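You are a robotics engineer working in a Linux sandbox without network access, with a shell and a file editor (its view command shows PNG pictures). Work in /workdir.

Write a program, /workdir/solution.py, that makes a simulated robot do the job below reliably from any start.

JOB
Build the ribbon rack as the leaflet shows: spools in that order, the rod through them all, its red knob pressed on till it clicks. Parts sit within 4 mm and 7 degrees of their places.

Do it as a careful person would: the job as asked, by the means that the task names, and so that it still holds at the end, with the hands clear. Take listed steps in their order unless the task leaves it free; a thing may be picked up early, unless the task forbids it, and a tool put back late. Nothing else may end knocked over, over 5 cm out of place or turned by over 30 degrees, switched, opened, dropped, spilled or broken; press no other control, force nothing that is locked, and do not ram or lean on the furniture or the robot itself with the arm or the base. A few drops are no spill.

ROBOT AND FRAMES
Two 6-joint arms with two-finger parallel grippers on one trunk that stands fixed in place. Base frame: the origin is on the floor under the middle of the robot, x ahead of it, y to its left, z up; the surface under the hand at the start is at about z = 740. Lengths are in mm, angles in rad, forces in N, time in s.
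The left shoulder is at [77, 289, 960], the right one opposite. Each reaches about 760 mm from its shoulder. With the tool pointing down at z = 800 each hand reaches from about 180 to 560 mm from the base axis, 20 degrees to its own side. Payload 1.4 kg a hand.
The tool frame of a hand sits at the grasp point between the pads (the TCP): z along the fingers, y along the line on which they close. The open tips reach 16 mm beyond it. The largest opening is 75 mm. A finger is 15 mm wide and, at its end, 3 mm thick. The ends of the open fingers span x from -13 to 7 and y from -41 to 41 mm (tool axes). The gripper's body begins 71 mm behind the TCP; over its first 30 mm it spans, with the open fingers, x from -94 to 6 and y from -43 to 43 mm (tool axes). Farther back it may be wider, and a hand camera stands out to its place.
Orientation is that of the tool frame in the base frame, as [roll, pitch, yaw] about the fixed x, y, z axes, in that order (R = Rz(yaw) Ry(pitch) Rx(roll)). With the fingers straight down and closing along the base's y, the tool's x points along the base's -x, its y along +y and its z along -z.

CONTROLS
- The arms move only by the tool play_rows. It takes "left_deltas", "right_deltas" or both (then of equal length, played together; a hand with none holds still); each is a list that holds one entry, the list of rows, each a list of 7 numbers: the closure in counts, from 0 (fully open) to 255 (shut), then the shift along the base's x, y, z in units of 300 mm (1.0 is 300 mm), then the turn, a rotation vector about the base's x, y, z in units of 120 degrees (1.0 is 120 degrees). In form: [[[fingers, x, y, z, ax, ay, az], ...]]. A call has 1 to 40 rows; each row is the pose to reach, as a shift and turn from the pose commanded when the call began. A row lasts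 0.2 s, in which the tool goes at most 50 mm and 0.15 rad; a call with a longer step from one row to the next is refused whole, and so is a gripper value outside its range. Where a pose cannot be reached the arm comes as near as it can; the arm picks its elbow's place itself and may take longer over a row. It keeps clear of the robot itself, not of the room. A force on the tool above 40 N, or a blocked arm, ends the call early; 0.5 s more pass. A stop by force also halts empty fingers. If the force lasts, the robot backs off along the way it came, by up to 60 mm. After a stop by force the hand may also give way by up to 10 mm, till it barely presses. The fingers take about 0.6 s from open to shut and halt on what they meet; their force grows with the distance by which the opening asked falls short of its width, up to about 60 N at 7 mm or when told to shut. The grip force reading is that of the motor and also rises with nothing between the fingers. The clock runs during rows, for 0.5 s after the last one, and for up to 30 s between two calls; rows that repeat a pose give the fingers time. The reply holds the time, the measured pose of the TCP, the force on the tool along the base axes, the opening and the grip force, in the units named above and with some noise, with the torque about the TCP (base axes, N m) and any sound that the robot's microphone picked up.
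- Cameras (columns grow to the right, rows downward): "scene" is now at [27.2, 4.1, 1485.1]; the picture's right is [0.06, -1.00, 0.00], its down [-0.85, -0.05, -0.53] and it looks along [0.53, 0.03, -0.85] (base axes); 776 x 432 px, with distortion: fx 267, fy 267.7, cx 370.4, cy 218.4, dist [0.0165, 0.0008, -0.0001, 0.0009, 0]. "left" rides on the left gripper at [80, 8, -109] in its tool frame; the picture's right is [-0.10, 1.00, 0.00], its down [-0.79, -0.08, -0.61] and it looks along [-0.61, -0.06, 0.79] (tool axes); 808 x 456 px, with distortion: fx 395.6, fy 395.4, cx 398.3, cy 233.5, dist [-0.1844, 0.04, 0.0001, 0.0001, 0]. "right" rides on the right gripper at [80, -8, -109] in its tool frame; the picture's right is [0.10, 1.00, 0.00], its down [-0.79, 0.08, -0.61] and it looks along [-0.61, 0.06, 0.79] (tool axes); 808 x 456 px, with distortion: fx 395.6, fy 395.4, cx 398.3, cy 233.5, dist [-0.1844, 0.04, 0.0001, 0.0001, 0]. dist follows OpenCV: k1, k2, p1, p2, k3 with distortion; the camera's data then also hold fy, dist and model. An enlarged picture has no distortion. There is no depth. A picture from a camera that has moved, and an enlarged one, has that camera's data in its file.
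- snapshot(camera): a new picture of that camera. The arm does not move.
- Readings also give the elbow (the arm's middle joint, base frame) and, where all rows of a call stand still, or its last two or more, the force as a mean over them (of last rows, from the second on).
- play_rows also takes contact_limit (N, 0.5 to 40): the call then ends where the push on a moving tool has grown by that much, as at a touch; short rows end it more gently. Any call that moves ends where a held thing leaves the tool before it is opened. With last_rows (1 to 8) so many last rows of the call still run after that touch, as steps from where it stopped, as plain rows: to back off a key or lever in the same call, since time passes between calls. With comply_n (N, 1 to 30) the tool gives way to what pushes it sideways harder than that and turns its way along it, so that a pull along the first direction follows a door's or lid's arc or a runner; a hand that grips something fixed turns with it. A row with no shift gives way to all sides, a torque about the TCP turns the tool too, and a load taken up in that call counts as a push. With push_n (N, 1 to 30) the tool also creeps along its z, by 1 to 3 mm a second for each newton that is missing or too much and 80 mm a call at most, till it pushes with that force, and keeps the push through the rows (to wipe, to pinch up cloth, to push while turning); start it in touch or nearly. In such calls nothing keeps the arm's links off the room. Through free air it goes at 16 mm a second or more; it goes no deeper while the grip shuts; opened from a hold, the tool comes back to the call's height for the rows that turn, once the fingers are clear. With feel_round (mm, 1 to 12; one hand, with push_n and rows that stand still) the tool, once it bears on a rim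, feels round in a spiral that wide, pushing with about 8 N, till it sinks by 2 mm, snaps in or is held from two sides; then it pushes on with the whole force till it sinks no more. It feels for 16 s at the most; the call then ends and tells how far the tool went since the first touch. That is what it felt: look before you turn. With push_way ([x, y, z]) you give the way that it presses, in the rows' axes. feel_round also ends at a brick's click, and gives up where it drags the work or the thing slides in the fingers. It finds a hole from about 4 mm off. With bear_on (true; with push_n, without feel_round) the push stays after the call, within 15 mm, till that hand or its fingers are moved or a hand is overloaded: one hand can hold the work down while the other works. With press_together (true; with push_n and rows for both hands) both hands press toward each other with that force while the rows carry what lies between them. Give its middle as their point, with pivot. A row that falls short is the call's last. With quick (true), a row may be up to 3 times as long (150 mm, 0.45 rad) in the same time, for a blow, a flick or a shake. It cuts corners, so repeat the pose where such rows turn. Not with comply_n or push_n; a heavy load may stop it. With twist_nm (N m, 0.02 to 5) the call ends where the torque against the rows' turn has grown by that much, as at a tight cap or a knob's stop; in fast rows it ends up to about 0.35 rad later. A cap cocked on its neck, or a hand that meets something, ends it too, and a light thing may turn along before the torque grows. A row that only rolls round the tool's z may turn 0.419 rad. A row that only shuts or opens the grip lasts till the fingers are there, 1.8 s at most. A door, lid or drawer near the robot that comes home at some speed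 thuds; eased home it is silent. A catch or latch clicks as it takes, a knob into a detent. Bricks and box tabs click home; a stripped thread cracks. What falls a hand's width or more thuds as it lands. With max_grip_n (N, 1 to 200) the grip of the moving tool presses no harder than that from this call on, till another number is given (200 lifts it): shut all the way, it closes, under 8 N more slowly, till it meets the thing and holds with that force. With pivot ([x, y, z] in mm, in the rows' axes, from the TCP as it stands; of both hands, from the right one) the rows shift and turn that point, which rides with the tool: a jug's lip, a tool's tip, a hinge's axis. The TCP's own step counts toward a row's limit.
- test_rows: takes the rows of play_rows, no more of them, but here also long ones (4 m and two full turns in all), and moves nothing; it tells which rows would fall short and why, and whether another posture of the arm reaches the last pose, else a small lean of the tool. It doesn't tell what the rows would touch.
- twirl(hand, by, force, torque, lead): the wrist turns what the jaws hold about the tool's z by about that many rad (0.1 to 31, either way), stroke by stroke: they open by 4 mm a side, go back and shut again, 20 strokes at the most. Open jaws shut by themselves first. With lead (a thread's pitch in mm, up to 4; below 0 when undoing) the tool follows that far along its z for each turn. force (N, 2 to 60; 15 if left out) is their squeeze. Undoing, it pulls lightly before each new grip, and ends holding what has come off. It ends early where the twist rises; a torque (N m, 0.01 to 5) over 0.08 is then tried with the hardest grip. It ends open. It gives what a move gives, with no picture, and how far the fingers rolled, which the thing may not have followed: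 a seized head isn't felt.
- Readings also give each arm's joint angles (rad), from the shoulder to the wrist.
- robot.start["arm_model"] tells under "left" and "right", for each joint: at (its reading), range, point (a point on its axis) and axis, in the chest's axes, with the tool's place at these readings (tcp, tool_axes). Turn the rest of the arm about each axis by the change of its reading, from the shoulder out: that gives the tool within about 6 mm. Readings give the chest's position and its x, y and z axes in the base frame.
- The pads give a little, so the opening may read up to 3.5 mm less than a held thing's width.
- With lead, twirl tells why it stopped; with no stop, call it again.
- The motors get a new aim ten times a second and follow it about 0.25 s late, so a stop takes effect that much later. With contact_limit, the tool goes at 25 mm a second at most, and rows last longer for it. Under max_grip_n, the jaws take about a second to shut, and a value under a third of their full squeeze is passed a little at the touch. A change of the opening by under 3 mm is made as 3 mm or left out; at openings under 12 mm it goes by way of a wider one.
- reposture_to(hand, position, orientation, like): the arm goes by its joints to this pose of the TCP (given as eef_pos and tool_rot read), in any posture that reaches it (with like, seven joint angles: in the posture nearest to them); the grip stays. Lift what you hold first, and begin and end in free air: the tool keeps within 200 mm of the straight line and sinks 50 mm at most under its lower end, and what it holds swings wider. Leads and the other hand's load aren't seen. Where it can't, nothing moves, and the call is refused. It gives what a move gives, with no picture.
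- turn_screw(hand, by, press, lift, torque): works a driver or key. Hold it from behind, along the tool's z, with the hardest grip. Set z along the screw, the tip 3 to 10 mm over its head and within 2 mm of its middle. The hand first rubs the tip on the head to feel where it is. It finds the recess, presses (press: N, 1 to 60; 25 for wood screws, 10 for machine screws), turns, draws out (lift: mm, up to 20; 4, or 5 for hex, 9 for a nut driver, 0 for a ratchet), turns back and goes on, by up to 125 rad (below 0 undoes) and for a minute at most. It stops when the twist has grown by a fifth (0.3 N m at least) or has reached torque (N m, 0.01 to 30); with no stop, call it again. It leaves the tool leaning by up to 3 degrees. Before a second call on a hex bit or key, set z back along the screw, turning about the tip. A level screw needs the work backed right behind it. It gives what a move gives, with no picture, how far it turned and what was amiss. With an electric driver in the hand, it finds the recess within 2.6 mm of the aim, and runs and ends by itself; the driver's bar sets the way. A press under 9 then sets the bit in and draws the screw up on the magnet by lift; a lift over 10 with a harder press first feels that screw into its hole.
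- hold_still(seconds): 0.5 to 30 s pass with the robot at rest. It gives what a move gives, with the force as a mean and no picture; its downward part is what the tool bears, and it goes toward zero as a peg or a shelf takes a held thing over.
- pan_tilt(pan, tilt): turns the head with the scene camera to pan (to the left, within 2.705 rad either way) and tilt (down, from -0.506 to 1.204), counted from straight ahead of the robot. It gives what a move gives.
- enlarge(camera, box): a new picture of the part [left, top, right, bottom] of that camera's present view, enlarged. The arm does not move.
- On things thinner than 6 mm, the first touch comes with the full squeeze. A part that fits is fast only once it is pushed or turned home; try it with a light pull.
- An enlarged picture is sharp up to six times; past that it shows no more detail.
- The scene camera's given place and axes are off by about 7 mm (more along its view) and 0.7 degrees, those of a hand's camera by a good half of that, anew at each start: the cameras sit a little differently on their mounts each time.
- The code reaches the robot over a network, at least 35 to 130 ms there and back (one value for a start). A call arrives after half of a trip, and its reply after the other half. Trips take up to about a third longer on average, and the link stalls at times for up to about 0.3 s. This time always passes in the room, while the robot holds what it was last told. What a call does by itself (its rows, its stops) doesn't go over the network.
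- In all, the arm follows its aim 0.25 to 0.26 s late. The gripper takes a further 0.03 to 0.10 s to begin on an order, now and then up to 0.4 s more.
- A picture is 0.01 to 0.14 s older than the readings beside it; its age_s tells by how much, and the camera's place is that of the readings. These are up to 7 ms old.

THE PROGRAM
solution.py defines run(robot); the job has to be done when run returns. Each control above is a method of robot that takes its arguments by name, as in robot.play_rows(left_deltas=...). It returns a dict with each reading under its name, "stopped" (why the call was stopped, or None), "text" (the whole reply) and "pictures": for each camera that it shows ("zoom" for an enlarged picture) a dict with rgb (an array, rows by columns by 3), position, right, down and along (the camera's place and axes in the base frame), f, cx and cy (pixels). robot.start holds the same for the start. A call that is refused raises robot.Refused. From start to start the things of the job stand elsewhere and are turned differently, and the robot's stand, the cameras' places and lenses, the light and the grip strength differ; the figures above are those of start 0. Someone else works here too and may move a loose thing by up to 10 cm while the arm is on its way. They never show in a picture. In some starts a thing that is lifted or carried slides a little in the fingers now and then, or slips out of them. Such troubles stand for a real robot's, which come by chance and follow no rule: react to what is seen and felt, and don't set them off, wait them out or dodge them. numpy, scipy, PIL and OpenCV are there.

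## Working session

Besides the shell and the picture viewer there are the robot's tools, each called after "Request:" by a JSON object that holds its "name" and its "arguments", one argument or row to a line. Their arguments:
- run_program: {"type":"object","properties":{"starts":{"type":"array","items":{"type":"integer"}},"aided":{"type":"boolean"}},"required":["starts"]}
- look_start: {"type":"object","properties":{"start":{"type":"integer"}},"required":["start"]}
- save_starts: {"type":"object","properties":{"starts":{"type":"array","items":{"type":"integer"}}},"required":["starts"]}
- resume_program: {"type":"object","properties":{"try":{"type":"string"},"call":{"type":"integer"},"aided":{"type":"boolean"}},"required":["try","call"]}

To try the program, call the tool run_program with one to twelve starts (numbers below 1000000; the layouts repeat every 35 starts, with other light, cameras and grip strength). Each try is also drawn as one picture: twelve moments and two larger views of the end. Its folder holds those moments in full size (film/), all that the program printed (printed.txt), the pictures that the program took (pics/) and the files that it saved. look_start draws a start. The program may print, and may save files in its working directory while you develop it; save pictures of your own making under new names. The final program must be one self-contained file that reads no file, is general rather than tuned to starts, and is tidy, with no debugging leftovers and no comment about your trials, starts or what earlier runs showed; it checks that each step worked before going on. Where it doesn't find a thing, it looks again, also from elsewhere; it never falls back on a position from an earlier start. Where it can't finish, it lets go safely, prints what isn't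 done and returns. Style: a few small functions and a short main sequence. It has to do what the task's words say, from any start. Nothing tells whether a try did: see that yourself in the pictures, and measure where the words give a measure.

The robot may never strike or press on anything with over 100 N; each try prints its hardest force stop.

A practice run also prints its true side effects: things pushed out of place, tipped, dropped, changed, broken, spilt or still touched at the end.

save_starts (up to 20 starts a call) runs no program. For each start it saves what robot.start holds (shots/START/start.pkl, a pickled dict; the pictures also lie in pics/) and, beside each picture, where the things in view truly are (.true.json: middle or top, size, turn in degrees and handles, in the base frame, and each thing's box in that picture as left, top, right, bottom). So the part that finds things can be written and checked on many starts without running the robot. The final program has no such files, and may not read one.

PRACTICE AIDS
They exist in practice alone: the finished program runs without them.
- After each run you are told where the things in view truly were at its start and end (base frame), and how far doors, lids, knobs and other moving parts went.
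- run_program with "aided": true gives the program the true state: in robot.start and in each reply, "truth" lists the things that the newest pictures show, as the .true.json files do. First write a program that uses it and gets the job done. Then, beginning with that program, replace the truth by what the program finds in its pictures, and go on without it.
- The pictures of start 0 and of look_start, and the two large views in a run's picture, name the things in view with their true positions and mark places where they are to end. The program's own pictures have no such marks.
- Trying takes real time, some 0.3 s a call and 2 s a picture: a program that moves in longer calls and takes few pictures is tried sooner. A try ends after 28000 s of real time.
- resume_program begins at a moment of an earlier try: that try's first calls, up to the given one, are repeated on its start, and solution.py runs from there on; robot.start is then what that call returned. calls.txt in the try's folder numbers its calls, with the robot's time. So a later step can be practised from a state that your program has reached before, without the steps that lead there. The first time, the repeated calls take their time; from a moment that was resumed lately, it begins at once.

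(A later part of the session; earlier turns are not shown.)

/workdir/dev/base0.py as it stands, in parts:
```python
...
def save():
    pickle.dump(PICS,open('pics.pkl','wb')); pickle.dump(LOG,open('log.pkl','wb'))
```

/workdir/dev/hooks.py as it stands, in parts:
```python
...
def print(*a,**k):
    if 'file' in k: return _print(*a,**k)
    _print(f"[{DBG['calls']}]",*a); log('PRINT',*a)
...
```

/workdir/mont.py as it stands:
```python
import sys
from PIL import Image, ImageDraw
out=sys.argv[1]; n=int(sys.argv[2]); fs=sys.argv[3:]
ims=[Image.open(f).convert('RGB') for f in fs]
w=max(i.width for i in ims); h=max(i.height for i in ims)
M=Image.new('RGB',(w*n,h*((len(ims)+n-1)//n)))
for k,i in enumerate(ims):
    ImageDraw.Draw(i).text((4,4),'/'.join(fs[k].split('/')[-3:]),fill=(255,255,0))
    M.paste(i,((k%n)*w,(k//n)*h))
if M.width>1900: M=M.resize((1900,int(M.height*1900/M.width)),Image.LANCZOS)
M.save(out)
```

Request:
{"name": "run_program", "arguments": {
  "starts": [117,118,119,120,121,122,123,124],
  "aided": true
}}

```text
start 117: the program ran to its end; ended at 773 s after 623 calls; force stops 0; side effects: none; picture: runs/059_start117/film.png
truly, at the start (base frame, mm): ribbon rack base middle [514.0, -52.0, 759.0], turned 52.0 degrees; red ribbon spool middle [572.0, 188.0, 773.0], turned 5.0 degrees; yellow ribbon spool middle [434.0, 276.0, 773.0], turned 5.0 degrees; teal ribbon spool middle [563.0, 287.0, 773.0], turned 5.0 degrees; purple ribbon spool middle [443.0, 176.0, 773.0], turned 5.0 degrees; white rack end middle [594.0, -288.0, 781.0], turned -104.0 degrees; white rack end middle [580.0, -346.0, 781.0], turned -104.0 degrees; wooden ribbon rod middle [445.0, -307.0, 760.0], turned -101.0 degrees; red end knob middle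 [517.0, -392.0, 754.0], turned -104.0 degrees; ribbon rod tray middle [513.0, -324.0, 748.0], turned -104.0 degrees; ribbon spool tray middle [503.0, 232.0, 749.0], turned -85.0 degrees
truly, at the end (base frame, mm): ribbon rack base middle [437.0, -26.0, 759.0], turned -89.0 degrees; red ribbon spool middle [436.0, 16.0, 787.0], turned 2.0 degrees; yellow ribbon spool middle [437.0, -12.0, 787.0], turned 1.0 degrees; teal ribbon spool middle [437.0, -40.0, 787.0], turned -179.0 degrees; purple ribbon spool middle [438.0, -68.0, 787.0], turned 1.0 degrees; white rack end middle [438.0, -85.0, 781.0], turned -89.0 degrees; white rack end middle [435.0, 33.0, 781.0], turned -89.0 degrees; wooden ribbon rod middle [436.0, -24.0, 787.0], turned 2.0 degrees; red end knob middle [439.0, -100.0, 787.0], turned -179.0 degrees; ribbon rod tray middle [513.0, -323.0, 748.0], turned -104.0 degrees; ribbon spool tray middle [503.0, 232.0, 749.0], turned -85.0 degrees
[60] Trouble: the base is not where it was expected.
[508] INJECT knob [ 428. -144.  838.]
[512] Trouble: the knob left the right hand.
[622] VERDICT good [0.7 0.6 0.6 0.7 1.7 1.3 0.  1. ]

start 118: the program ran to its end; ended at 650 s after 553 calls; force stops 0; side effects: none; picture: runs/059_start118/film.png
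truly, at the start (base frame, mm): ribbon rack base middle [399.0, 5.0, 759.0], turned 35.0 degrees; red ribbon spool middle [434.0, 304.0, 773.0], turned 1.0 degrees; yellow ribbon spool middle [303.0, 402.0, 773.0], turned 1.0 degrees; teal ribbon spool middle [433.0, 404.0, 773.0], turned 1.0 degrees; purple ribbon spool middle [304.0, 302.0, 773.0], turned 1.0 degrees; white rack end middle [465.0, -187.0, 781.0], turned -93.0 degrees; white rack end middle [462.0, -247.0, 781.0], turned -93.0 degrees; wooden ribbon rod middle [322.0, -235.0, 760.0], turned -89.0 degrees; red end knob middle [409.0, -304.0, 754.0], turned -93.0 degrees; ribbon spool tray middle [369.0, 353.0, 749.0], turned -89.0 degrees; ribbon rod tray middle [392.0, -238.0, 748.0], turned -93.0 degrees; iron type holder middle [590.0, 290.0, 750.0], turned -90.0 degrees; roller handle middle [590.0, -211.0, 765.0], turned -90.0 degrees
truly, at the end (base frame, mm): ribbon rack base middle [423.0, 20.0, 759.0], turned -81.0 degrees; red ribbon spool middle [417.0, 61.0, 788.0], turned 9.0 degrees; yellow ribbon spool middle [421.0, 33.0, 788.0], turned -171.0 degrees; teal ribbon spool middle [425.0, 5.0, 788.0], turned 9.0 degrees; purple ribbon spool middle [430.0, -22.0, 787.0], turned 9.0 degrees; white rack end middle [432.0, -38.0, 781.0], turned -81.0 degrees; white rack end middle [414.0, 78.0, 781.0], turned -81.0 degrees; wooden ribbon rod middle [423.0, 21.0, 787.0], turned -170.0 degrees; red end knob middle [435.0, -54.0, 788.0], turned -170.0 degrees; ribbon spool tray middle [368.0, 353.0, 749.0], turned -89.0 degrees; ribbon rod tray middle [392.0, -238.0, 748.0], turned -93.0 degrees; iron type holder middle [590.0, 290.0, 750.0], turned -90.0 degrees
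[372] INJECT rod [337. -29. 897.]
[376] Trouble: the rod left the right hand.
[552] VERDICT good [1.2 1.1 1.2 0.6 1.  0.5 0.4 0.4]

start 119: the program ran to its end; ended at 880 s after 768 calls; force stops 0; side effects: none; picture: runs/059_start119/film.png
truly, at the start (base frame, mm): ribbon rack base middle [423.0, 160.0, 759.0], turned 144.0 degrees; red ribbon spool middle [476.0, 350.0, 773.0], turned 4.0 degrees; yellow ribbon spool middle [340.0, 442.0, 773.0], turned 4.0 degrees; teal ribbon spool middle [469.0, 450.0, 773.0], turned 4.0 degrees; purple ribbon spool middle [346.0, 342.0, 773.0], turned 4.0 degrees; white rack end middle [516.0, -78.0, 781.0], turned -97.0 degrees; white rack end middle [508.0, -137.0, 781.0], turned -97.0 degrees; wooden ribbon rod middle [370.0, -115.0, 760.0], turned -94.0 degrees; red end knob middle [451.0, -190.0, 754.0], turned -97.0 degrees; ribbon spool tray middle [408.0, 396.0, 749.0], turned -86.0 degrees; ribbon rod tray middle [439.0, -123.0, 748.0], turned -97.0 degrees; iron type holder middle [640.0, 390.0, 750.0], turned -90.0 degrees
truly, at the end (base frame, mm): ribbon rack base middle [427.0, 130.0, 759.0], turned -72.0 degrees; red ribbon spool middle [413.0, 170.0, 788.0], turned -162.0 degrees; yellow ribbon spool middle [422.0, 143.0, 787.0], turned 18.0 degrees; teal ribbon spool middle [431.0, 117.0, 787.0], turned 18.0 degrees; purple ribbon spool middle [440.0, 90.0, 787.0], turned 18.0 degrees; white rack end middle [445.0, 74.0, 781.0], turned -72.0 degrees; white rack end middle [408.0, 186.0, 781.0], turned -72.0 degrees; wooden ribbon rod middle [426.0, 131.0, 787.0], turned 19.0 degrees; red end knob middle [451.0, 59.0, 787.0], turned -161.0 degrees; ribbon spool tray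 middle [408.0, 396.0, 749.0], turned -86.0 degrees
[282] Trouble: the end does not go into its slot.
[660] INJECT knob [ 446. -187.  887.]
[664] Trouble: the knob left the right hand.
[767] VERDICT good [1.1 0.9 0.8 0.6 1.2 1.4 0.3 0.8]

start 120: the program ran to its end; ended at 735 s after 605 calls; force stops 0; side effects: none; picture: runs/059_start120/film.png
truly, at the start (base frame, mm): ribbon rack base middle [572.0, 16.0, 759.0], turned 26.0 degrees; red ribbon spool middle [573.0, 221.0, 773.0], turned -8.0 degrees; yellow ribbon spool middle [458.0, 339.0, 773.0], turned -8.0 degrees; teal ribbon spool middle [587.0, 320.0, 773.0], turned -8.0 degrees; purple ribbon spool middle [444.0, 240.0, 773.0], turned -8.0 degrees; white rack end middle [595.0, -260.0, 781.0], turned -99.0 degrees; white rack end middle [586.0, -319.0, 781.0], turned -99.0 degrees; wooden ribbon rod middle [448.0, -291.0, 760.0], turned -96.0 degrees; red end knob middle [527.0, -370.0, 754.0], turned -99.0 degrees; ribbon spool tray middle [515.0, 280.0, 749.0], turned -98.0 degrees; ribbon rod tray middle [517.0, -303.0, 748.0], turned -99.0 degrees
truly, at the end (base frame, mm): ribbon rack base middle [441.0, 10.0, 759.0], turned -80.0 degrees; red ribbon spool middle [433.0, 51.0, 787.0], turned 10.0 degrees; yellow ribbon spool middle [438.0, 24.0, 787.0], turned -170.0 degrees; teal ribbon spool middle [443.0, -4.0, 788.0], turned 10.0 degrees; purple ribbon spool middle [448.0, -31.0, 787.0], turned -170.0 degrees; white rack end middle [451.0, -48.0, 781.0], turned -80.0 degrees; white rack end middle [430.0, 68.0, 781.0], turned -80.0 degrees; wooden ribbon rod middle [440.0, 11.0, 787.0], turned -170.0 degrees; red end knob middle [454.0, -64.0, 787.0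], turned -170.0 degrees; ribbon rod tray middle [519.0, -306.0, 748.0], turned -99.0 degrees; ribbon spool tray middle [515.0, 280.0, 749.0], turned -98.0 degrees
[479] INJECT knob [463. -96. 864.]
[483] Trouble: the knob left the right hand.
[604] VERDICT good [1.1 0.7 0.7 1.  1.3 1.2 0.3 0.8]

start 121: the program ran to its end; ended at 651 s after 558 calls; force stops 0; side effects: none; picture: runs/059_start121/film.png
truly, at the start (base frame, mm): ribbon rack base middle [536.0, 19.0, 759.0], turned 149.0 degrees; red ribbon spool middle [513.0, 244.0, 773.0], turned -8.0 degrees; yellow ribbon spool middle [398.0, 362.0, 773.0], turned -8.0 degrees; teal ribbon spool middle [527.0, 343.0, 773.0], turned -8.0 degrees; purple ribbon spool middle [384.0, 263.0, 773.0], turned -8.0 degrees; white rack end middle [569.0, -197.0, 781.0], turned -92.0 degrees; white rack end middle [566.0, -257.0, 781.0], turned -92.0 degrees; wooden ribbon rod middle [427.0, -246.0, 760.0], turned -89.0 degrees; red end knob middle [514.0, -315.0, 754.0], turned -92.0 degrees; ribbon spool tray middle [456.0, 303.0, 749.0], turned -98.0 degrees; ribbon rod tray middle [496.0, -249.0, 748.0], turned -92.0 degrees; iron type holder middle [690.0, 290.0, 750.0], turned -90.0 degrees
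truly, at the end (base frame, mm): ribbon rack base middle [388.0, 8.0, 759.0], turned -79.0 degrees; red ribbon spool middle [381.0, 50.0, 788.0], turned 11.0 degrees; yellow ribbon spool middle [386.0, 23.0, 787.0], turned 11.0 degrees; teal ribbon spool middle [391.0, -5.0, 787.0], turned 11.0 degrees; purple ribbon spool middle [396.0, -34.0, 788.0], turned -169.0 degrees; white rack end middle [400.0, -50.0, 781.0], turned -79.0 degrees; white rack end middle [377.0, 66.0, 781.0], turned -79.0 degrees; wooden ribbon rod middle [388.0, 10.0, 787.0], turned 11.0 degrees; red end knob middle [521.0, -172.0, 757.0], turned -177.0 degrees; ribbon spool tray middle [455.0, 303.0, 749.0], turned -98.0 degrees; ribbon rod tray middle [497.0, -249.0, 748.0], turned -92.0 degrees
[489] INJECT knob [ 471. -245.  885.]
[493] Trouble: the knob left the right hand.
[508] Trouble: the knob is not where it was expected.
[522] Trouble: the knob is not where it was expected.
[538] Trouble: the knob is not where it was expected.
[554] Trouble: the knob is not where it was expected.
[554] Not done: knob, last look.
[557] VERDICT BAD [  1.3   1.4   1.    0.6   1.4 162.8   0.7   0.3]

start 122: the program ran to its end; ended at 633 s after 564 calls; force stops 0; side effects: none; picture: runs/059_start122/film.png
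truly, at the start (base frame, mm): ribbon rack base middle [488.0, 47.0, 759.0], turned -97.0 degrees; red ribbon spool middle [471.0, 277.0, 773.0], turned 5.0 degrees; yellow ribbon spool middle [333.0, 366.0, 773.0], turned 5.0 degrees; teal ribbon spool middle [462.0, 377.0, 773.0], turned 5.0 degrees; purple ribbon spool middle [342.0, 266.0, 773.0], turned 5.0 degrees; white rack end middle [493.0, -149.0, 781.0], turned -87.0 degrees; white rack end middle [495.0, -209.0, 781.0], turned -87.0 degrees; wooden ribbon rod middle [355.0, -210.0, 760.0], turned -84.0 degrees; red end knob middle [448.0, -271.0, 754.0], turned -87.0 degrees; ribbon rod tray middle [425.0, -207.0, 748.0], turned -87.0 degrees; ribbon spool tray middle [402.0, 322.0, 749.0], turned -85.0 degrees; roller handle middle [640.0, -211.0, 765.0], turned -90.0 degrees
truly, at the end (base frame, mm): ribbon rack base middle [413.0, 60.0, 759.0], turned -71.0 degrees; red ribbon spool middle [399.0, 99.0, 787.0], turned 20.0 degrees; yellow ribbon spool middle [409.0, 73.0, 787.0], turned 19.0 degrees; teal ribbon spool middle [418.0, 46.0, 788.0], turned -161.0 degrees; purple ribbon spool middle [427.0, 20.0, 788.0], turned -161.0 degrees; white rack end middle [433.0, 4.0, 781.0], turned -71.0 degrees; white rack end middle [393.0, 115.0, 781.0], turned -70.0 degrees; wooden ribbon rod middle [413.0, 61.0, 787.0], turned -160.0 degrees; red end knob middle [438.0, -11.0, 787.0], turned -160.0 degrees; ribbon spool tray middle [402.0, 325.0, 749.0], turned -84.0 degrees; ribbon rod tray middle [425.0, -207.0, 748.0], turned -87.0 degrees
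[371] INJECT rod [345. 223. 867.]
[375] Trouble: the rod left the left hand.
[563] VERDICT good [1.2 0.9 0.9 0.5 1.1 1.4 0.8 1.1]

start 123: the program ran to its end; ended at 669 s after 579 calls; force stops 0; side effects: none; picture: runs/059_start123/film.png
truly, at the start (base frame, mm): ribbon rack base middle [434.0, 88.0, 759.0], turned -76.0 degrees; red ribbon spool middle [437.0, 321.0, 773.0], turned -1.0 degrees; yellow ribbon spool middle [308.0, 423.0, 773.0], turned -1.0 degrees; teal ribbon spool middle [438.0, 421.0, 773.0], turned -1.0 degrees; purple ribbon spool middle [307.0, 323.0, 773.0], turned -1.0 degrees; white rack end middle [461.0, -155.0, 781.0], turned -85.0 degrees; white rack end middle [467.0, -215.0, 781.0], turned -85.0 degrees; wooden ribbon rod middle [327.0, -223.0, 760.0], turned -81.0 degrees; red end knob middle [423.0, -279.0, 754.0], turned -85.0 degrees; ribbon spool tray middle [373.0, 372.0, 749.0], turned -91.0 degrees; ribbon rod tray middle [397.0, -216.0, 748.0], turned -85.0 degrees; iron type holder middle [590.0, 340.0, 750.0], turned -90.0 degrees; roller handle middle [590.0, -161.0, 765.0], turned -90.0 degrees
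truly, at the end (base frame, mm): ribbon rack base middle [415.0, 45.0, 759.0], turned -80.0 degrees; red ribbon spool middle [407.0, 87.0, 788.0], turned 16.0 degrees; yellow ribbon spool middle [412.0, 60.0, 788.0], turned 10.0 degrees; teal ribbon spool middle [417.0, 31.0, 788.0], turned -172.0 degrees; purple ribbon spool middle [422.0, 4.0, 788.0], turned -170.0 degrees; white rack end middle [425.0, -13.0, 781.0], turned -80.0 degrees; white rack end middle [404.0, 103.0, 781.0], turned -79.0 degrees; wooden ribbon rod middle [414.0, 47.0, 787.0], turned -169.0 degrees; red end knob middle [429.0, -28.0, 787.0], turned 11.0 degrees; ribbon spool tray middle [373.0, 372.0, 749.0], turned -91.0 degrees; ribbon rod tray middle [397.0, -216.0, 748.0], turned -85.0 degrees; iron type holder middle [590.0, 340.0, 750.0], turned -90.0 degrees
[456] INJECT knob [ 435. -186.  884.]
[460] Trouble: the knob left the right hand.
[578] VERDICT good [0.9 1.3 0.7 1.  1.6 1.5 0.3 0.8]

start 124: the program ran to its end; ended at 580 s after 510 calls; force stops 0; side effects: none; picture: runs/059_start124/film.png
truly, at the start (base frame, mm): ribbon rack base middle [450.0, -70.0, 759.0], turned -147.0 degrees; red ribbon spool middle [436.0, 147.0, 773.0], turned -4.0 degrees; yellow ribbon spool middle [313.0, 256.0, 773.0], turned -4.0 degrees; teal ribbon spool middle [443.0, 247.0, 773.0], turned -4.0 degrees; purple ribbon spool middle [307.0, 156.0, 773.0], turned -4.0 degrees; white rack end middle [416.0, -243.0, 781.0], turned -92.0 degrees; white rack end middle [414.0, -303.0, 781.0], turned -92.0 degrees; wooden ribbon rod middle [274.0, -293.0, 760.0], turned -89.0 degrees; red end knob middle [361.0, -361.0, 754.0], turned -92.0 degrees; ribbon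 spool tray middle [375.0, 202.0, 749.0], turned -94.0 degrees; ribbon rod tray middle [344.0, -296.0, 748.0], turned -92.0 degrees; iron type holder middle [590.0, 190.0, 750.0], turned -90.0 degrees; roller handle middle [590.0, -311.0, 765.0], turned -90.0 degrees
truly, at the end (base frame, mm): ribbon rack base middle [388.0, -46.0, 759.0], turned -90.0 degrees; red ribbon spool middle [389.0, -4.0, 787.0], turned 1.0 degrees; yellow ribbon spool middle [388.0, -31.0, 788.0], turned 0.0 degrees; teal ribbon spool middle [388.0, -61.0, 788.0], turned 180.0 degrees; purple ribbon spool middle [388.0, -88.0, 788.0], turned 180.0 degrees; white rack end middle [388.0, -105.0, 781.0], turned -90.0 degrees; white rack end middle [388.0, 13.0, 781.0], turned -90.0 degrees; wooden ribbon rod middle [388.0, -45.0, 787.0], turned -180.0 degrees; red end knob middle [389.0, -121.0, 787.0], turned -180.0 degrees; ribbon rod tray middle [344.0, -296.0, 748.0], turned -92.0 degrees; ribbon spool tray middle [375.0, 202.0, 749.0], turned -94.0 degrees; roller handle middle [590.0, -311.0, 765.0], turned -90.0 degrees
[399] INJECT knob [ 350. -364.  859.]
[403] Trouble: the knob left the right hand.
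[416] Trouble: the knob is not where it was expected.
[509] VERDICT good [1.2 1.  1.  0.6 1.  1.5 0.  0. ]
```

```bash
cd /workdir && grep -n "PRINT Trouble: the knob left" -A200 runs/059_start121/log.txt | grep -vE "pinned|tint|head .*(spool|rod|base)|contact_limit': 40|choose.* inf" | cut -c1-170 | awk '/PRINT/{n++} n<3' | head -24; echo; grep -n ">> fit_end" runs/059_start119/log.txt; awk '/PRINT Trouble: the end does/{exit} {print}' runs/059_start119/log.txt | grep -B1 -A1 "contact_limit': 20" | cut -c1-120 | grep -v '^--'; grep "choose.*'end'" runs/059_start119/log.txt | cut -c1-160
```

```text
490:[493 564s] PRINT Trouble: the knob left the right hand.
491-[493 564s] >> get_clear
507-[500 575s]  look 247 head knob ok 0.51 0.47 [ 3.4 -1.6 -1.  -1.   0.  -0.3] chi 0
508-[501 575s]  look 248 head knob FAIL 0.34 0.31 [-44.2  35.6  -1.5  -0.5   0.   -0.6] chi 4
509-[502 575s]  look 249 head knob FAIL 0.21 0.20 [-13.5  24.2  -1.2  -0.   -1.6 -10.9] chi 2
510-[502 575s] >> fit_knob
511-[502 575s] >> bring_knob
512-[502 575s]   = choose ('right', 'knob', 1.61, 'z', array([ 0.,  5., -9.]), 'yaw', -91, 'to', array([409. , -97.4, 788. ]), array([  2., -10.,   0.]))
513-[502 575s] >> fetch right knob  45
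524-[506 584s]  look 250 right knob ok 0.62 0.62 [-7.3 -3.6  6.8 -0.1 -0.1  2.2] chi 3
525-[508 586s]  look 251 right knob FAIL 0.47 0.47 [ 0.7  3.   0.1 -0.2  0.1 -0.2] chi 7
526-[508 586s] PRINT Trouble: the knob is not where it was expected.
527-[508 586s] >> get_clear
545-[514 592s]  look 253 head knob ok 0.50 0.47 [ 3.7 -1.9 -1.5 -1.   0.   0.5] chi 0
548-[515 592s]  look 254 head knob ok 0.53 0.49 [ 6.7  3.  -1.  -1.3  0.  -0.1] chi 0
559-[516 592s]  look 255 head knob ok 0.53 0.53 [ 5.1  3.7 -1.6 -0.5  0.  -2.8] chi 0
560-[516 592s] >> fit_knob
561-[516 592s] >> bring_knob
562-[516 592s]   = choose ('right', 'knob', 1.55, 'z', array([ 0.,  5., -9.]), 'yaw', -91, 'to', array([408.9, -97.4, 788. ]), array([  2., -10.,   0.]))
563-[516 592s] >> fetch right knob  45
574-[520 602s]  look 256 right knob ok 0.61 0.59 [-7.  -1.7  4.4  0.3  0.2  2.3] chi 2
575-[522 603s]  look 257 right knob FAIL 0.48 0.48 [ 0.6  2.  -0.2 -0.3  0.2 -0.4] chi 3

128:[64 88s] >> fit_end 1
169:[110 138s] >> fit_end -1
423:[297 335s] >> fit_end -1
[100 128s]   = offset ('end', array([-0.4,  0.2, -0.5,  0.1,  0. ,  0.2]))
[101 131s]    call {'contact_limit': 20} F [[-2.5, -3.5, 0.3]]
[101 131s]   = offset ('end', array([ 0.1, -0.1,  0.3, -0.1, -0.2,  0.1]))
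[102 132s]    call {'contact_limit': 20} F [[-1.3, -1.0, 11.4]]
[103 134s]    call {'contact_limit': 40} F [[1.6, 0.9, 3.7]]
[136 171s]   = offset ('end', array([0. , 0.8, 0.9, 0.3, 0.2, 0. ]))
[137 175s]    call {'contact_limit': 20} F [[-6.7, -4.4, 10.0]]
[137 175s]   = offset ('end', array([-0.1,  1.1,  9. ,  1.2, -0.5, -0.1]))
[151 184s]   = offset ('end', array([ 0.1, -0.4,  1.3, -0. , -0. ,  0.1]))
[152 188s]    call {'contact_limit': 20} F [[-6.0, -5.0, 10.5]]
[152 188s]   = offset ('end', array([ 0.4,  1. ,  9.1,  0.6, -0.8,  0.1]))
[168 200s]   = offset ('end', array([-0.5, -0.4,  0.6,  0.5,  0.3, -0.1]))
[169 204s]    call {'contact_limit': 20} F [[-6.8, -5.0, 10.9]]
[169 204s]   = offset ('end', array([ 0.2,  0.2,  8.6,  0.6, -0.3,  0.5]))
[185 217s]   = offset ('end', array([-0.5, -0. , -0.3, -0. , -0.1,  0.1]))
[186 220s]    call {'contact_limit': 20} F [[-5.1, -2.6, 11.8]]
[186 220s]   = offset ('end', array([-0.3,  0.1,  9. ,  0.5, -0.5,  0.3]))
[210 244s]   = offset ('end', array([-0.1, -0.2,  0.9, -0.1,  0.2,  0.2]))
[211 247s]    call {'contact_limit': 20} F [[-4.9, -4.5, 12.0]]
[211 247s]   = offset ('end', array([-0.5,  0.3,  9. ,  0.7, -0.5,  0. ]))
[233 266s]   = offset ('end', array([ 0. , -0.1, -0.5, -0. ,  0.2, -0. ]))
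[234 270s]    call {'contact_limit': 20} F [[-3.8, -3.4, 11.1]]
[234 270s]   = offset ('end', array([-0.3,  0.6,  8.9,  0.6, -0.7,  0.2]))
[265 300s]   = offset ('end', array([-0.6, -0.5,  0.1,  0.1,  0.1,  0. ]))
[266 304s]    call {'contact_limit': 20} F [[-7.9, -5.4, 10.4]]
[266 304s]   = offset ('end', array([ 0.3,  1.4,  9.3,  0.7, -0.6, -0.1]))
[278 316s]   = offset ('end', array([-0.3, -0.3,  1.2,  0.3,  0.1,  0.1]))
[279 320s]    call {'contact_limit': 20} F [[-7.6, -6.4, 12.6]]
[279 320s]   = offset ('end', array([-0. ,  0.5,  8.7,  0.4, -0.6,  0.1]))
[64 88s]   = choose ('right', 'end', 1.26, 'z', array([ 4., -1., -9.]), 'yaw', -8, 'to', array([441.7,  78.2, 788.1]), array([ 3., -9.,  0.]))
[111 144s]   = choose ('right', 'end', 1.83, 'z', array([ 7., -1., -7.]), 'yaw', -7, 'to', array([400.4, 190.7, 788.1]), array([ 4., -9., -0.]))
```

```bash
cd /workdir && sed -n '192,262p' runs/059_start119/log.txt | cut -c1-130; sed -n '423,475p' runs/059_start119/log.txt | cut -c1-130
```

```text
[137 175s]    call {'contact_limit': 20} F [[-6.7, -4.4, 10.0]]
[137 175s]   = offset ('end', array([-0.1,  1.1,  9. ,  1.2, -0.5, -0.1]))
[139 176s]  look 60 left end ok 0.85 -0.01 [-0.3 -0.3 -0.9 -0.5 -0.  -1.1] chi 3
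[140 176s]  look 61 right end ok 0.67 0.67 [0.4 0.3 0.1 0.7 0.2 1.2] chi 11
[141 179s]   = offset ('end', array([ 0.1, -0.6,  1. ,  0. ,  0.2, -0. ]))
[142 179s]  look 62 left base ok 0.85 0.41 [-0.1  0.6  0.3  0.1 -0.   0.1] chi 2
[143 179s]  look 63 left end ok 0.73 0.21 [ 2.  -0.7  1.  -0.  -0.1 -0.5] chi 9
[144 179s]  look 64 right base ok 0.78 0.57 [ 0.2 -1.9  0.2 -0.1 -0.2 -0.6] chi 22
[145 179s]  look 65 right end ok 0.70 0.70 [-0.1  0.1 -0.1  0.2  0.   0.4] chi 5
[145 179s]   = offset ('end', array([0.3, 0.3, 2.5, 0.3, 0.3, 0. ]))
[146 182s]   = offset ('end', array([-0.4,  0.6,  0.2, -0. , -0.1,  0.1]))
[147 184s]   = offset ('end', array([ 0.3, -0.1,  0.9, -0. , -0. ,  0.1]))
[148 184s]  look 66 left base ok 0.83 0.83 [-0.2  0.4  0.2  0.  -0.   0.1] chi 3
[149 184s]  look 67 left end ok 0.74 0.42 [ 0.8 -1.3 -0.7 -0.2  0.  -0.4] chi 3
[150 184s]  look 68 right base ok 0.78 0.78 [ 1.  -1.7 -0.7 -0.1 -0.  -0.3] chi 17
[151 184s]  look 69 right end ok 0.67 0.67 [-0.1  0.1 -0.   0.2  0.   0.3] chi 5
[151 184s]   = offset ('end', array([ 0.1, -0.4,  1.3, -0. , -0. ,  0.1]))
[152 188s]    call {'contact_limit': 20} F [[-6.0, -5.0, 10.5]]
[152 188s]   = offset ('end', array([ 0.4,  1. ,  9.1,  0.6, -0.8,  0.1]))
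[154 189s]  look 70 left end ok 0.86 0.36 [-1.5  0.3 -1.6 -0.1  0.6 -1. ] chi 4
[155 189s]  look 71 right end ok 0.69 0.69 [ 0.8  0.2  0.6  0.2 -0.1  1.2] chi 10
[156 192s]   = offset ('end', array([ 0.3, -0.5,  2. , -0.2, -0.1, -0.1]))
[157 193s]   = offset ('end', array([ 0.1, -0.4,  1.5, -0.3, -0. ,  0.1]))
[158 195s]   = offset ('end', array([ 0.2, -0.2, -1.4, -0.1,  0.2, -0.3]))
[159 197s]   = offset ('end', array([-0.1,  0.1,  0.1, -0.1,  0.3, -0.3]))
[160 197s]  look 72 left base ok 0.85 0.41 [-0.2  0.5  0.2  0.1 -0.   0.1] chi 2
[161 197s]  look 73 left end ok 0.78 0.41 [ 0.9 -0.5  1.  -0.1 -0.2 -0.4] chi 2
[162 197s]  look 74 right base ok 0.76 0.58 [ 1.  -2.3 -0.6 -0.1 -0.  -0.7] chi 27
[163 197s]  look 75 right end ok 0.70 0.70 [-0.1  0.1 -0.   0.1  0.   0.5] chi 6
[163 197s]   = offset ('end', array([-1.2,  0.2,  2.2,  0.2,  0.1, -0.1]))
[164 200s]   = offset ('end', array([-0.2, -0.2,  0.7,  0.5,  0.4, -0.2]))
[165 200s]  look 76 left base ok 0.83 0.83 [-0.3  0.4  0.1  0.  -0.   0.1] chi 3
[166 200s]  look 77 left end ok 0.75 0.16 [ 0.6 -1.  -0.9 -0.2  0.  -0.3] chi 4
[167 200s]  look 78 right base ok 0.79 0.79 [ 0.7 -1.3 -0.5 -0.  -0.  -0.3] chi 14
[168 200s]  look 79 right end ok 0.67 0.67 [-0.1  0.1 -0.   0.2  0.   0.3] chi 5
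[168 200s]   = offset ('end', array([-0.5, -0.4,  0.6,  0.5,  0.3, -0.1]))
[169 204s]    call {'contact_limit': 20} F [[-6.8, -5.0, 10.9]]
[169 204s]   = offset ('end', array([ 0.2,  0.2,  8.6,  0.6, -0.3,  0.5]))
[171 205s]  look 80 left end ok 0.84 0.08 [-0.  -0.4 -0.8 -0.6 -0.  -1.1] chi 3
[172 205s]  look 81 right end ok 0.69 0.64 [ 0.3  0.2 -0.   0.6  0.2  1.2] chi 11
[173 208s]   = offset ('end', array([ 0.3, -0.8,  0.6, -0.4, -0.1, -0.1]))
[174 210s]   = offset ('end', array([ 0.1,  0.7,  0.8, -0.3, -0.1, -0.2]))
[175 212s]   = offset ('end', array([ 0.1, -0.7, -0.5,  0.2,  0.2, -0.1]))
[176 214s]   = offset ('end', array([-0.1, -0.4,  0.6, -0.1, -0.2, -0.1]))
[177 214s]  look 82 left base ok 0.84 0.41 [-0.3  0.6  0.2  0.1 -0.   0.1] chi 2
[178 214s]  look 83 left end ok 0.80 0.46 [ 0.9 -0.7  0.3 -0.1  0.  -0.4] chi 2
[179 214s]  look 84 right base ok 0.76 0.59 [ 0.6 -2.3 -0.2 -0.2 -0.1 -0.6] chi 25
[180 214s]  look 85 right end ok 0.70 0.70 [-0.1  0.1 -0.   0.2  0.1  0.4] chi 6
[180 214s]   = offset ('end', array([-0.6, -0.3,  1.9, -0.1, -0. ,  0. ]))
[181 217s]   = offset ('end', array([ 0.1,  0.3, -0.7, -0.1, -0.1,  0.1]))
[182 217s]  look 86 left base ok 0.83 0.83 [-0.2  0.4  0.1  0.  -0.   0.1] chi 3
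[183 217s]  look 87 left end ok 0.75 0.15 [ 0.5 -0.7 -0.6 -0.1  0.  -0.3] chi 3
[184 217s]  look 88 right base ok 0.78 0.78 [ 0.8 -1.3 -0.6 -0.1  0.  -0.3] chi 15
[185 217s]  look 89 right end ok 0.69 0.69 [-0.1  0.1 -0.   0.2  0.   0.3] chi 5
[185 217s]   = offset ('end', array([-0.5, -0. , -0.3, -0. , -0.1,  0.1]))
[186 220s]    call {'contact_limit': 20} F [[-5.1, -2.6, 11.8]]
[186 220s]   = offset ('end', array([-0.3,  0.1,  9. ,  0.5, -0.5,  0.3]))
[188 222s]  look 90 left end ok 0.83 -0.01 [-0.1 -0.4 -1.5 -0.7  0.  -1.2] chi 4
[189 222s]  look 91 right end ok 0.66 0.63 [0.4 0.3 0.2 0.6 0.2 1.3] chi 12
[190 225s]   = offset ('end', array([ 1. , -0.1,  3.9, -0. , -0.2,  0. ]))
[191 226s]   = offset ('end', array([ 0.5, -0.1, -0.1,  0.1,  0.1, -0. ]))
[192 228s]   = offset ('end', array([ 0.6,  0.4, -0.9,  0. ,  0.1,  0. ]))
[193 230s]    FORCE right [-3.3 -5.5  0.1] [ 0.5  0.2  0.6 -0.1 -0.  -0.1]
[193 230s]   = offset ('end', array([-0. , -0.5, -0.6,  0. ,  0.2,  0.1]))
[194 230s]  look 92 left base ok 0.85 0.39 [-0.3  0.5  0.2  0.1 -0.   0.1] chi 1
[195 230s]  look 93 left end ok 0.78 0.41 [ 1.  -0.4  1.   0.  -0.1 -0.5] chi 2
[196 230s]  look 94 right base ok 0.77 0.56 [ 0.5 -2.4 -0.4 -0.1 -0.  -0.7] chi 26
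[197 230s]  look 95 right end ok 0.67 0.67 [-0.1  0.1 -0.   0.2  0.   0.5] chi 7
[197 230s]   = offset ('end', array([-0.9, -0.3,  1.4,  0.3,  0.2,  0.2]))
[198 234s]   = offset ('end', array([-0.1, -0.8,  0.2, -0.3, -0.2,  0.1]))
[199 236s]   = offset ('end', array([-0.4, -0.4,  0.5,  0.1,  0.1,  0.1]))
[297 335s] >> fit_end -1
[301 355s]  look 153 left end ok 0.85 0.30 [ 0.9 -1.7 -4.3 -0.3 -1.7 -1.4] chi 2
[302 355s]  look 154 right end ok 0.73 0.73 [ 0.7  0.4 -0.1  0.5  0.7  0.8] chi 4
[303 355s]  look 155 left base ok 0.86 0.50 [-1.9 -1.1  1.5 -0.1  0.5  0.7] chi 5
[304 355s]  look 156 left end ok 0.83 0.83 [-0.1  0.2  0.1 -0.1 -0.  -0.1] chi 1
[305 355s]  look 157 right base ok 0.63 0.63 [ 0.7 -3.9 -3.8 -0.6 -0.6 -1.4] chi 70
[306 355s]  look 158 right end ok 0.65 0.65 [-0.1  0.1 -0.2  0.1  0.   0.6] chi 8
[307 360s]   = offset ('end', array([ 0.7, -0.6, -0.2,  0.1, -0. ,  0.1]))
[308 362s]   = offset ('end', array([ 0.9,  0.5,  0.8,  0.2,  0.1, -0.1]))
[309 364s]   = offset ('end', array([0.3, 0.6, 0.1, 0.2, 0.1, 0. ]))
[310 364s]  look 159 left base ok 0.79 0.79 [-0.2  0.9  0.5  0.   0.   0.1] chi 10
[311 364s]  look 160 left end ok 0.78 0.07 [ 0.8 -0.1 -0.4 -0.1  0.  -0.4] chi 3
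[312 364s]  look 161 right base ok 0.77 0.67 [ 0.9 -1.2 -1.2 -0.1 -0.1 -0.6] chi 18
[313 364s]  look 162 right end ok 0.66 0.66 [-0.1  0.  -0.1  0.2  0.1  0.4] chi 6
[313 364s]   = offset ('end', array([-0.5,  0.7,  0.6,  0.2,  0.2,  0.3]))
[314 368s]   = offset ('end', array([-1.7, -0.4,  0.9, -0.1, -0. ,  0.3]))
[315 370s]   = offset ('end', array([-0.8, -0.1,  0.7,  0. ,  0. ,  0.2]))
[316 372s]   = offset ('end', array([-0.2,  1.2, -0.3, -0.1,  0.2, -0.2]))
[317 374s]   = offset ('end', array([-1.7, -0.1,  0.1,  0.1,  0.2, -0. ]))
[318 376s]   = offset ('end', array([ 0.2, -0.1, -0. ,  0. ,  0.2, -0. ]))
[319 376s]  look 163 left base ok 0.79 0.79 [-0.1  0.7  0.3 -0.   0.   0.1] chi 11
[320 376s]  look 164 left end ok 0.77 0.29 [ 0.8 -0.7 -1.1 -0.1  0.1 -0.5] chi 3
[321 376s]  look 165 right base ok 0.78 0.78 [ 0.9 -1.2 -1.1 -0.1 -0.1 -0.5] chi 14
[322 376s]  look 166 right end ok 0.66 0.66 [-0.1  0.  -0.   0.2  0.1  0.3] chi 6
[322 376s]   = offset ('end', array([-0.2, -0.2, -0.1,  0. ,  0.3,  0. ]))
[323 379s]    call {'contact_limit': 20} F [[-5.1, -3.5, 10.9]]
[323 379s]   = offset ('end', array([-0.3,  0.4,  9.2,  0.9, -0.4,  0.2]))
[325 380s]  look 167 left end ok 0.85 0.27 [-0.5 -0.2 -1.1 -0.5  0.2 -1. ] chi 3
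[326 380s]  look 168 right end ok 0.63 0.58 [ 0.3  0.2 -0.3  0.5  0.3  1.3] chi 13
[327 383s]   = offset ('end', array([ 0.9, -0.6,  1. , -0.3, -0.2, -0. ]))
[328 385s]   = offset ('end', array([ 0.9, -0.4,  0.5, -0. , -0.2,  0.1]))
[329 387s]   = offset ('end', array([ 1.2,  0.5,  0.1, -0.2, -0.2, -0.1]))
[330 389s]   = offset ('end', array([ 0.2,  0.1,  0.1, -0.3, -0.2, -0. ]))
[331 389s]  look 169 left base ok 0.81 0.43 [-0.1  0.9  0.3  0.1  0.   0.2] chi 3
[332 389s]  look 170 left end FAIL 0.44 0.38 [-0.9 -0.9 -3.1 -0.3  0.3 -0.1] chi 3
[333 389s]  look 171 right base ok 0.79 0.34 [ 0.1 -1.8 -0.9 -0.3 -0.1 -0.6] chi 6
[334 389s]  look 172 right end ok 0.72 0.72 [ 0.4  0.3  0.9  0.2 -0.   0.2] chi 3
[334 389s]   = offset ('end', array([-0.6,  0.5,  1.8, -0.1,  0.1,  0.5]))
[335 393s]   = offset ('end', array([-0.9, -0.3,  1.5,  0.4,  0.2,  0. ]))
[336 395s]   = offset ('end', array([ 0.1,  0.3,  0.7, -0.1,  0. ,  0.1]))
[337 395s]  look 173 left base ok 0.82 0.82 [-0.1  0.3  0.2  0.1  0.   0.1] chi 2
[338 395s]  look 174 left end FAIL 0.41 0.41 [-1.4 -2.  -4.7 -0.5  0.3 -0.1] chi 10
[339 395s]  look 175 right base ok 0.79 0.31 [ 0.4 -0.6 -0.5 -0.  -0.  -0.3] chi 2
[340 395s]  look 176 right end ok 0.69 0.69 [-0.   0.   0.1  0.   0.   0.1] chi 1
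[340 395s]   = offset ('end', array([-0.7,  0. ,  1.3, -0.1,  0.1,  0.4]))
[341 398s]   = offset ('end', array([-0.4, -0. ,  0.2, -0.2, -0.1,  0.5]))
[342 400s]   = offset ('end', array([-0.1,  0.2,  0.1, -0.2, -0.1,  0.3]))
[343 400s]  look 177 left base ok 0.80 0.80 [-0.5 -0.2  0.2  0.1  0.   0. ] chi 16
[344 400s]  look 178 left end FAIL 0.38 0.38 [-1.  -2.  -5.  -0.5  0.3 -0.2] chi 13
[345 400s]  look 179 right base ok 0.80 0.31 [-0.2 -0.8 -0.1 -0.1  0.  -0.1] chi 1
[346 400s]  look 180 right end ok 0.74 0.74 [-0.1 -0.   0.1  0.   0.   0.1] chi 0
[346 400s]   = offset ('end', array([-0.7,  0.5,  0.2, -0.1, -0. ,  0.5]))
[347 404s]   = offset ('end', array([-0.7,  0.7,  0.4,  0.1,  0.1, -0. ]))
```

```bash
cd /workdir && python3 mont.py /tmp/m.png 2 runs/059_start119/looks/0{86,87,88,89}.jpg
```

```text
(no output)
```

View /tmp/m.png

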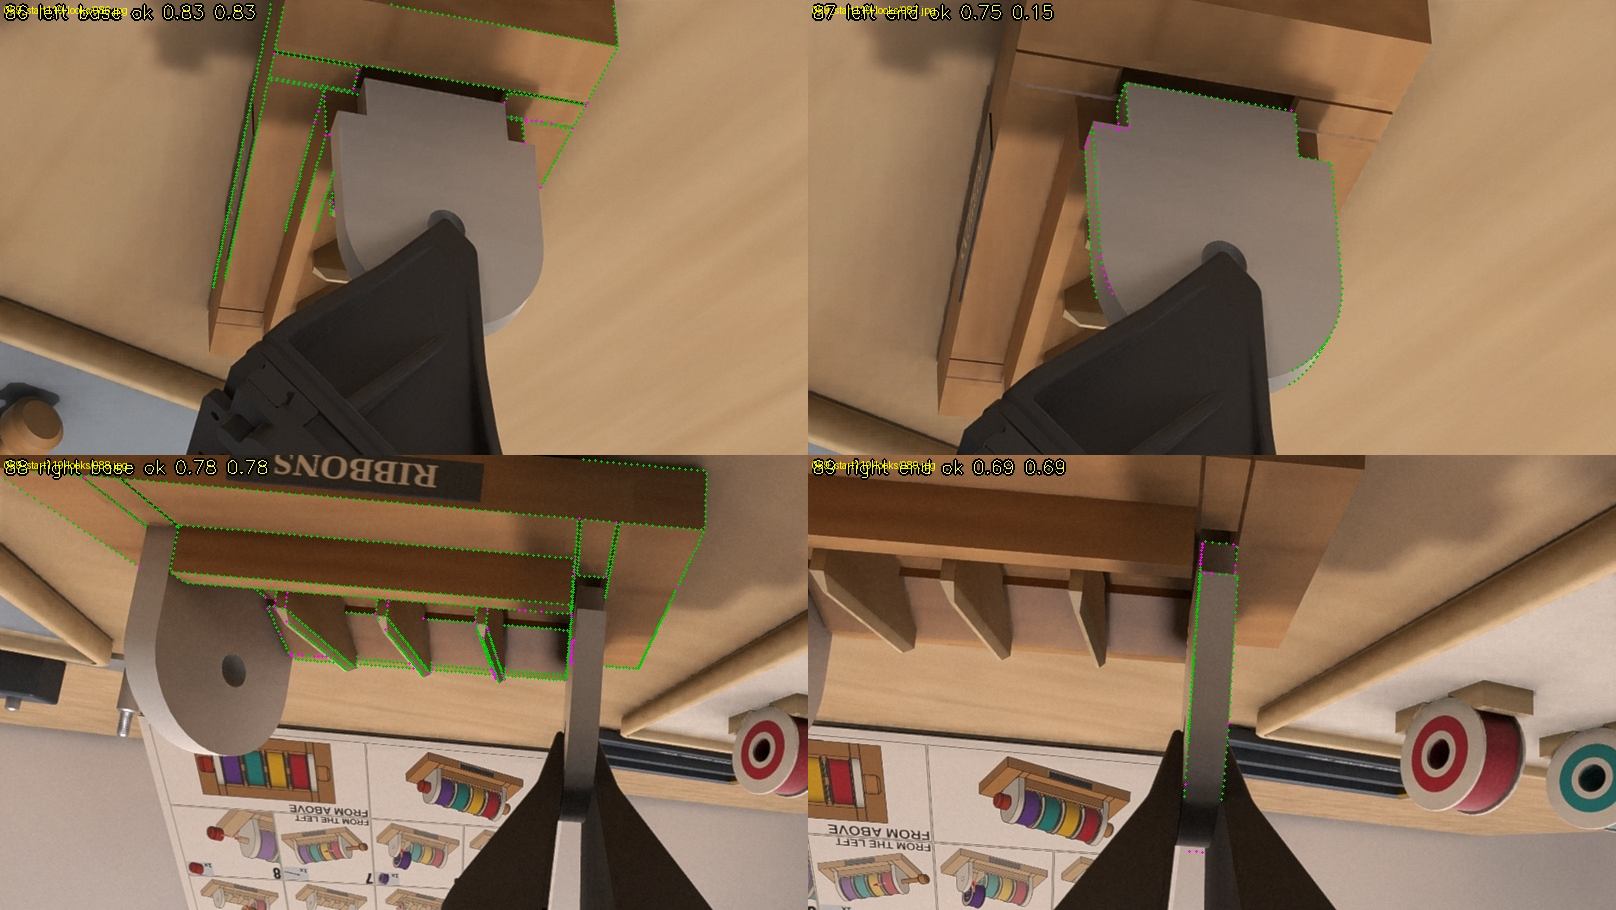

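```bash
cd /workdir && python3 - <<'EOF'
from PIL import Image
a=Image.open('runs/059_start119/looks/089.jpg').crop((330,50,490,400)).resize((480,1050),Image.BICUBIC)
import glob
print([f[-12:] for f in sorted(glob.glob('runs/059_start119/pics/18*_zoom.png'))])
b=Image.open('runs/059_start119/pics/185_zoom.png').crop((330,50,490,400)).resize((480,1050),Image.BICUBIC)
c=Image.open('runs/059_start119/looks/088.jpg').crop((510,50,670,400)).resize((480,1050),Image.BICUBIC)
M=Image.new('RGB',(1440,1050)); [M.paste(x,(480*i,0)) for i,x in enumerate((a,b,c))]; M.save('/tmp/m.png')
EOF
```

```text
['181_zoom.png', '182_zoom.png', '187_zoom.png', '188_zoom.png', '189_zoom.png']Traceback (most recent call last):
  File "<stdin>", line 5, in <module>
    fp = builtins.open(filename, "rb")
FileNotFoundError: [Errno 2] No such file or directory: 'runs/059_start119/pics/185_zoom.png'
```

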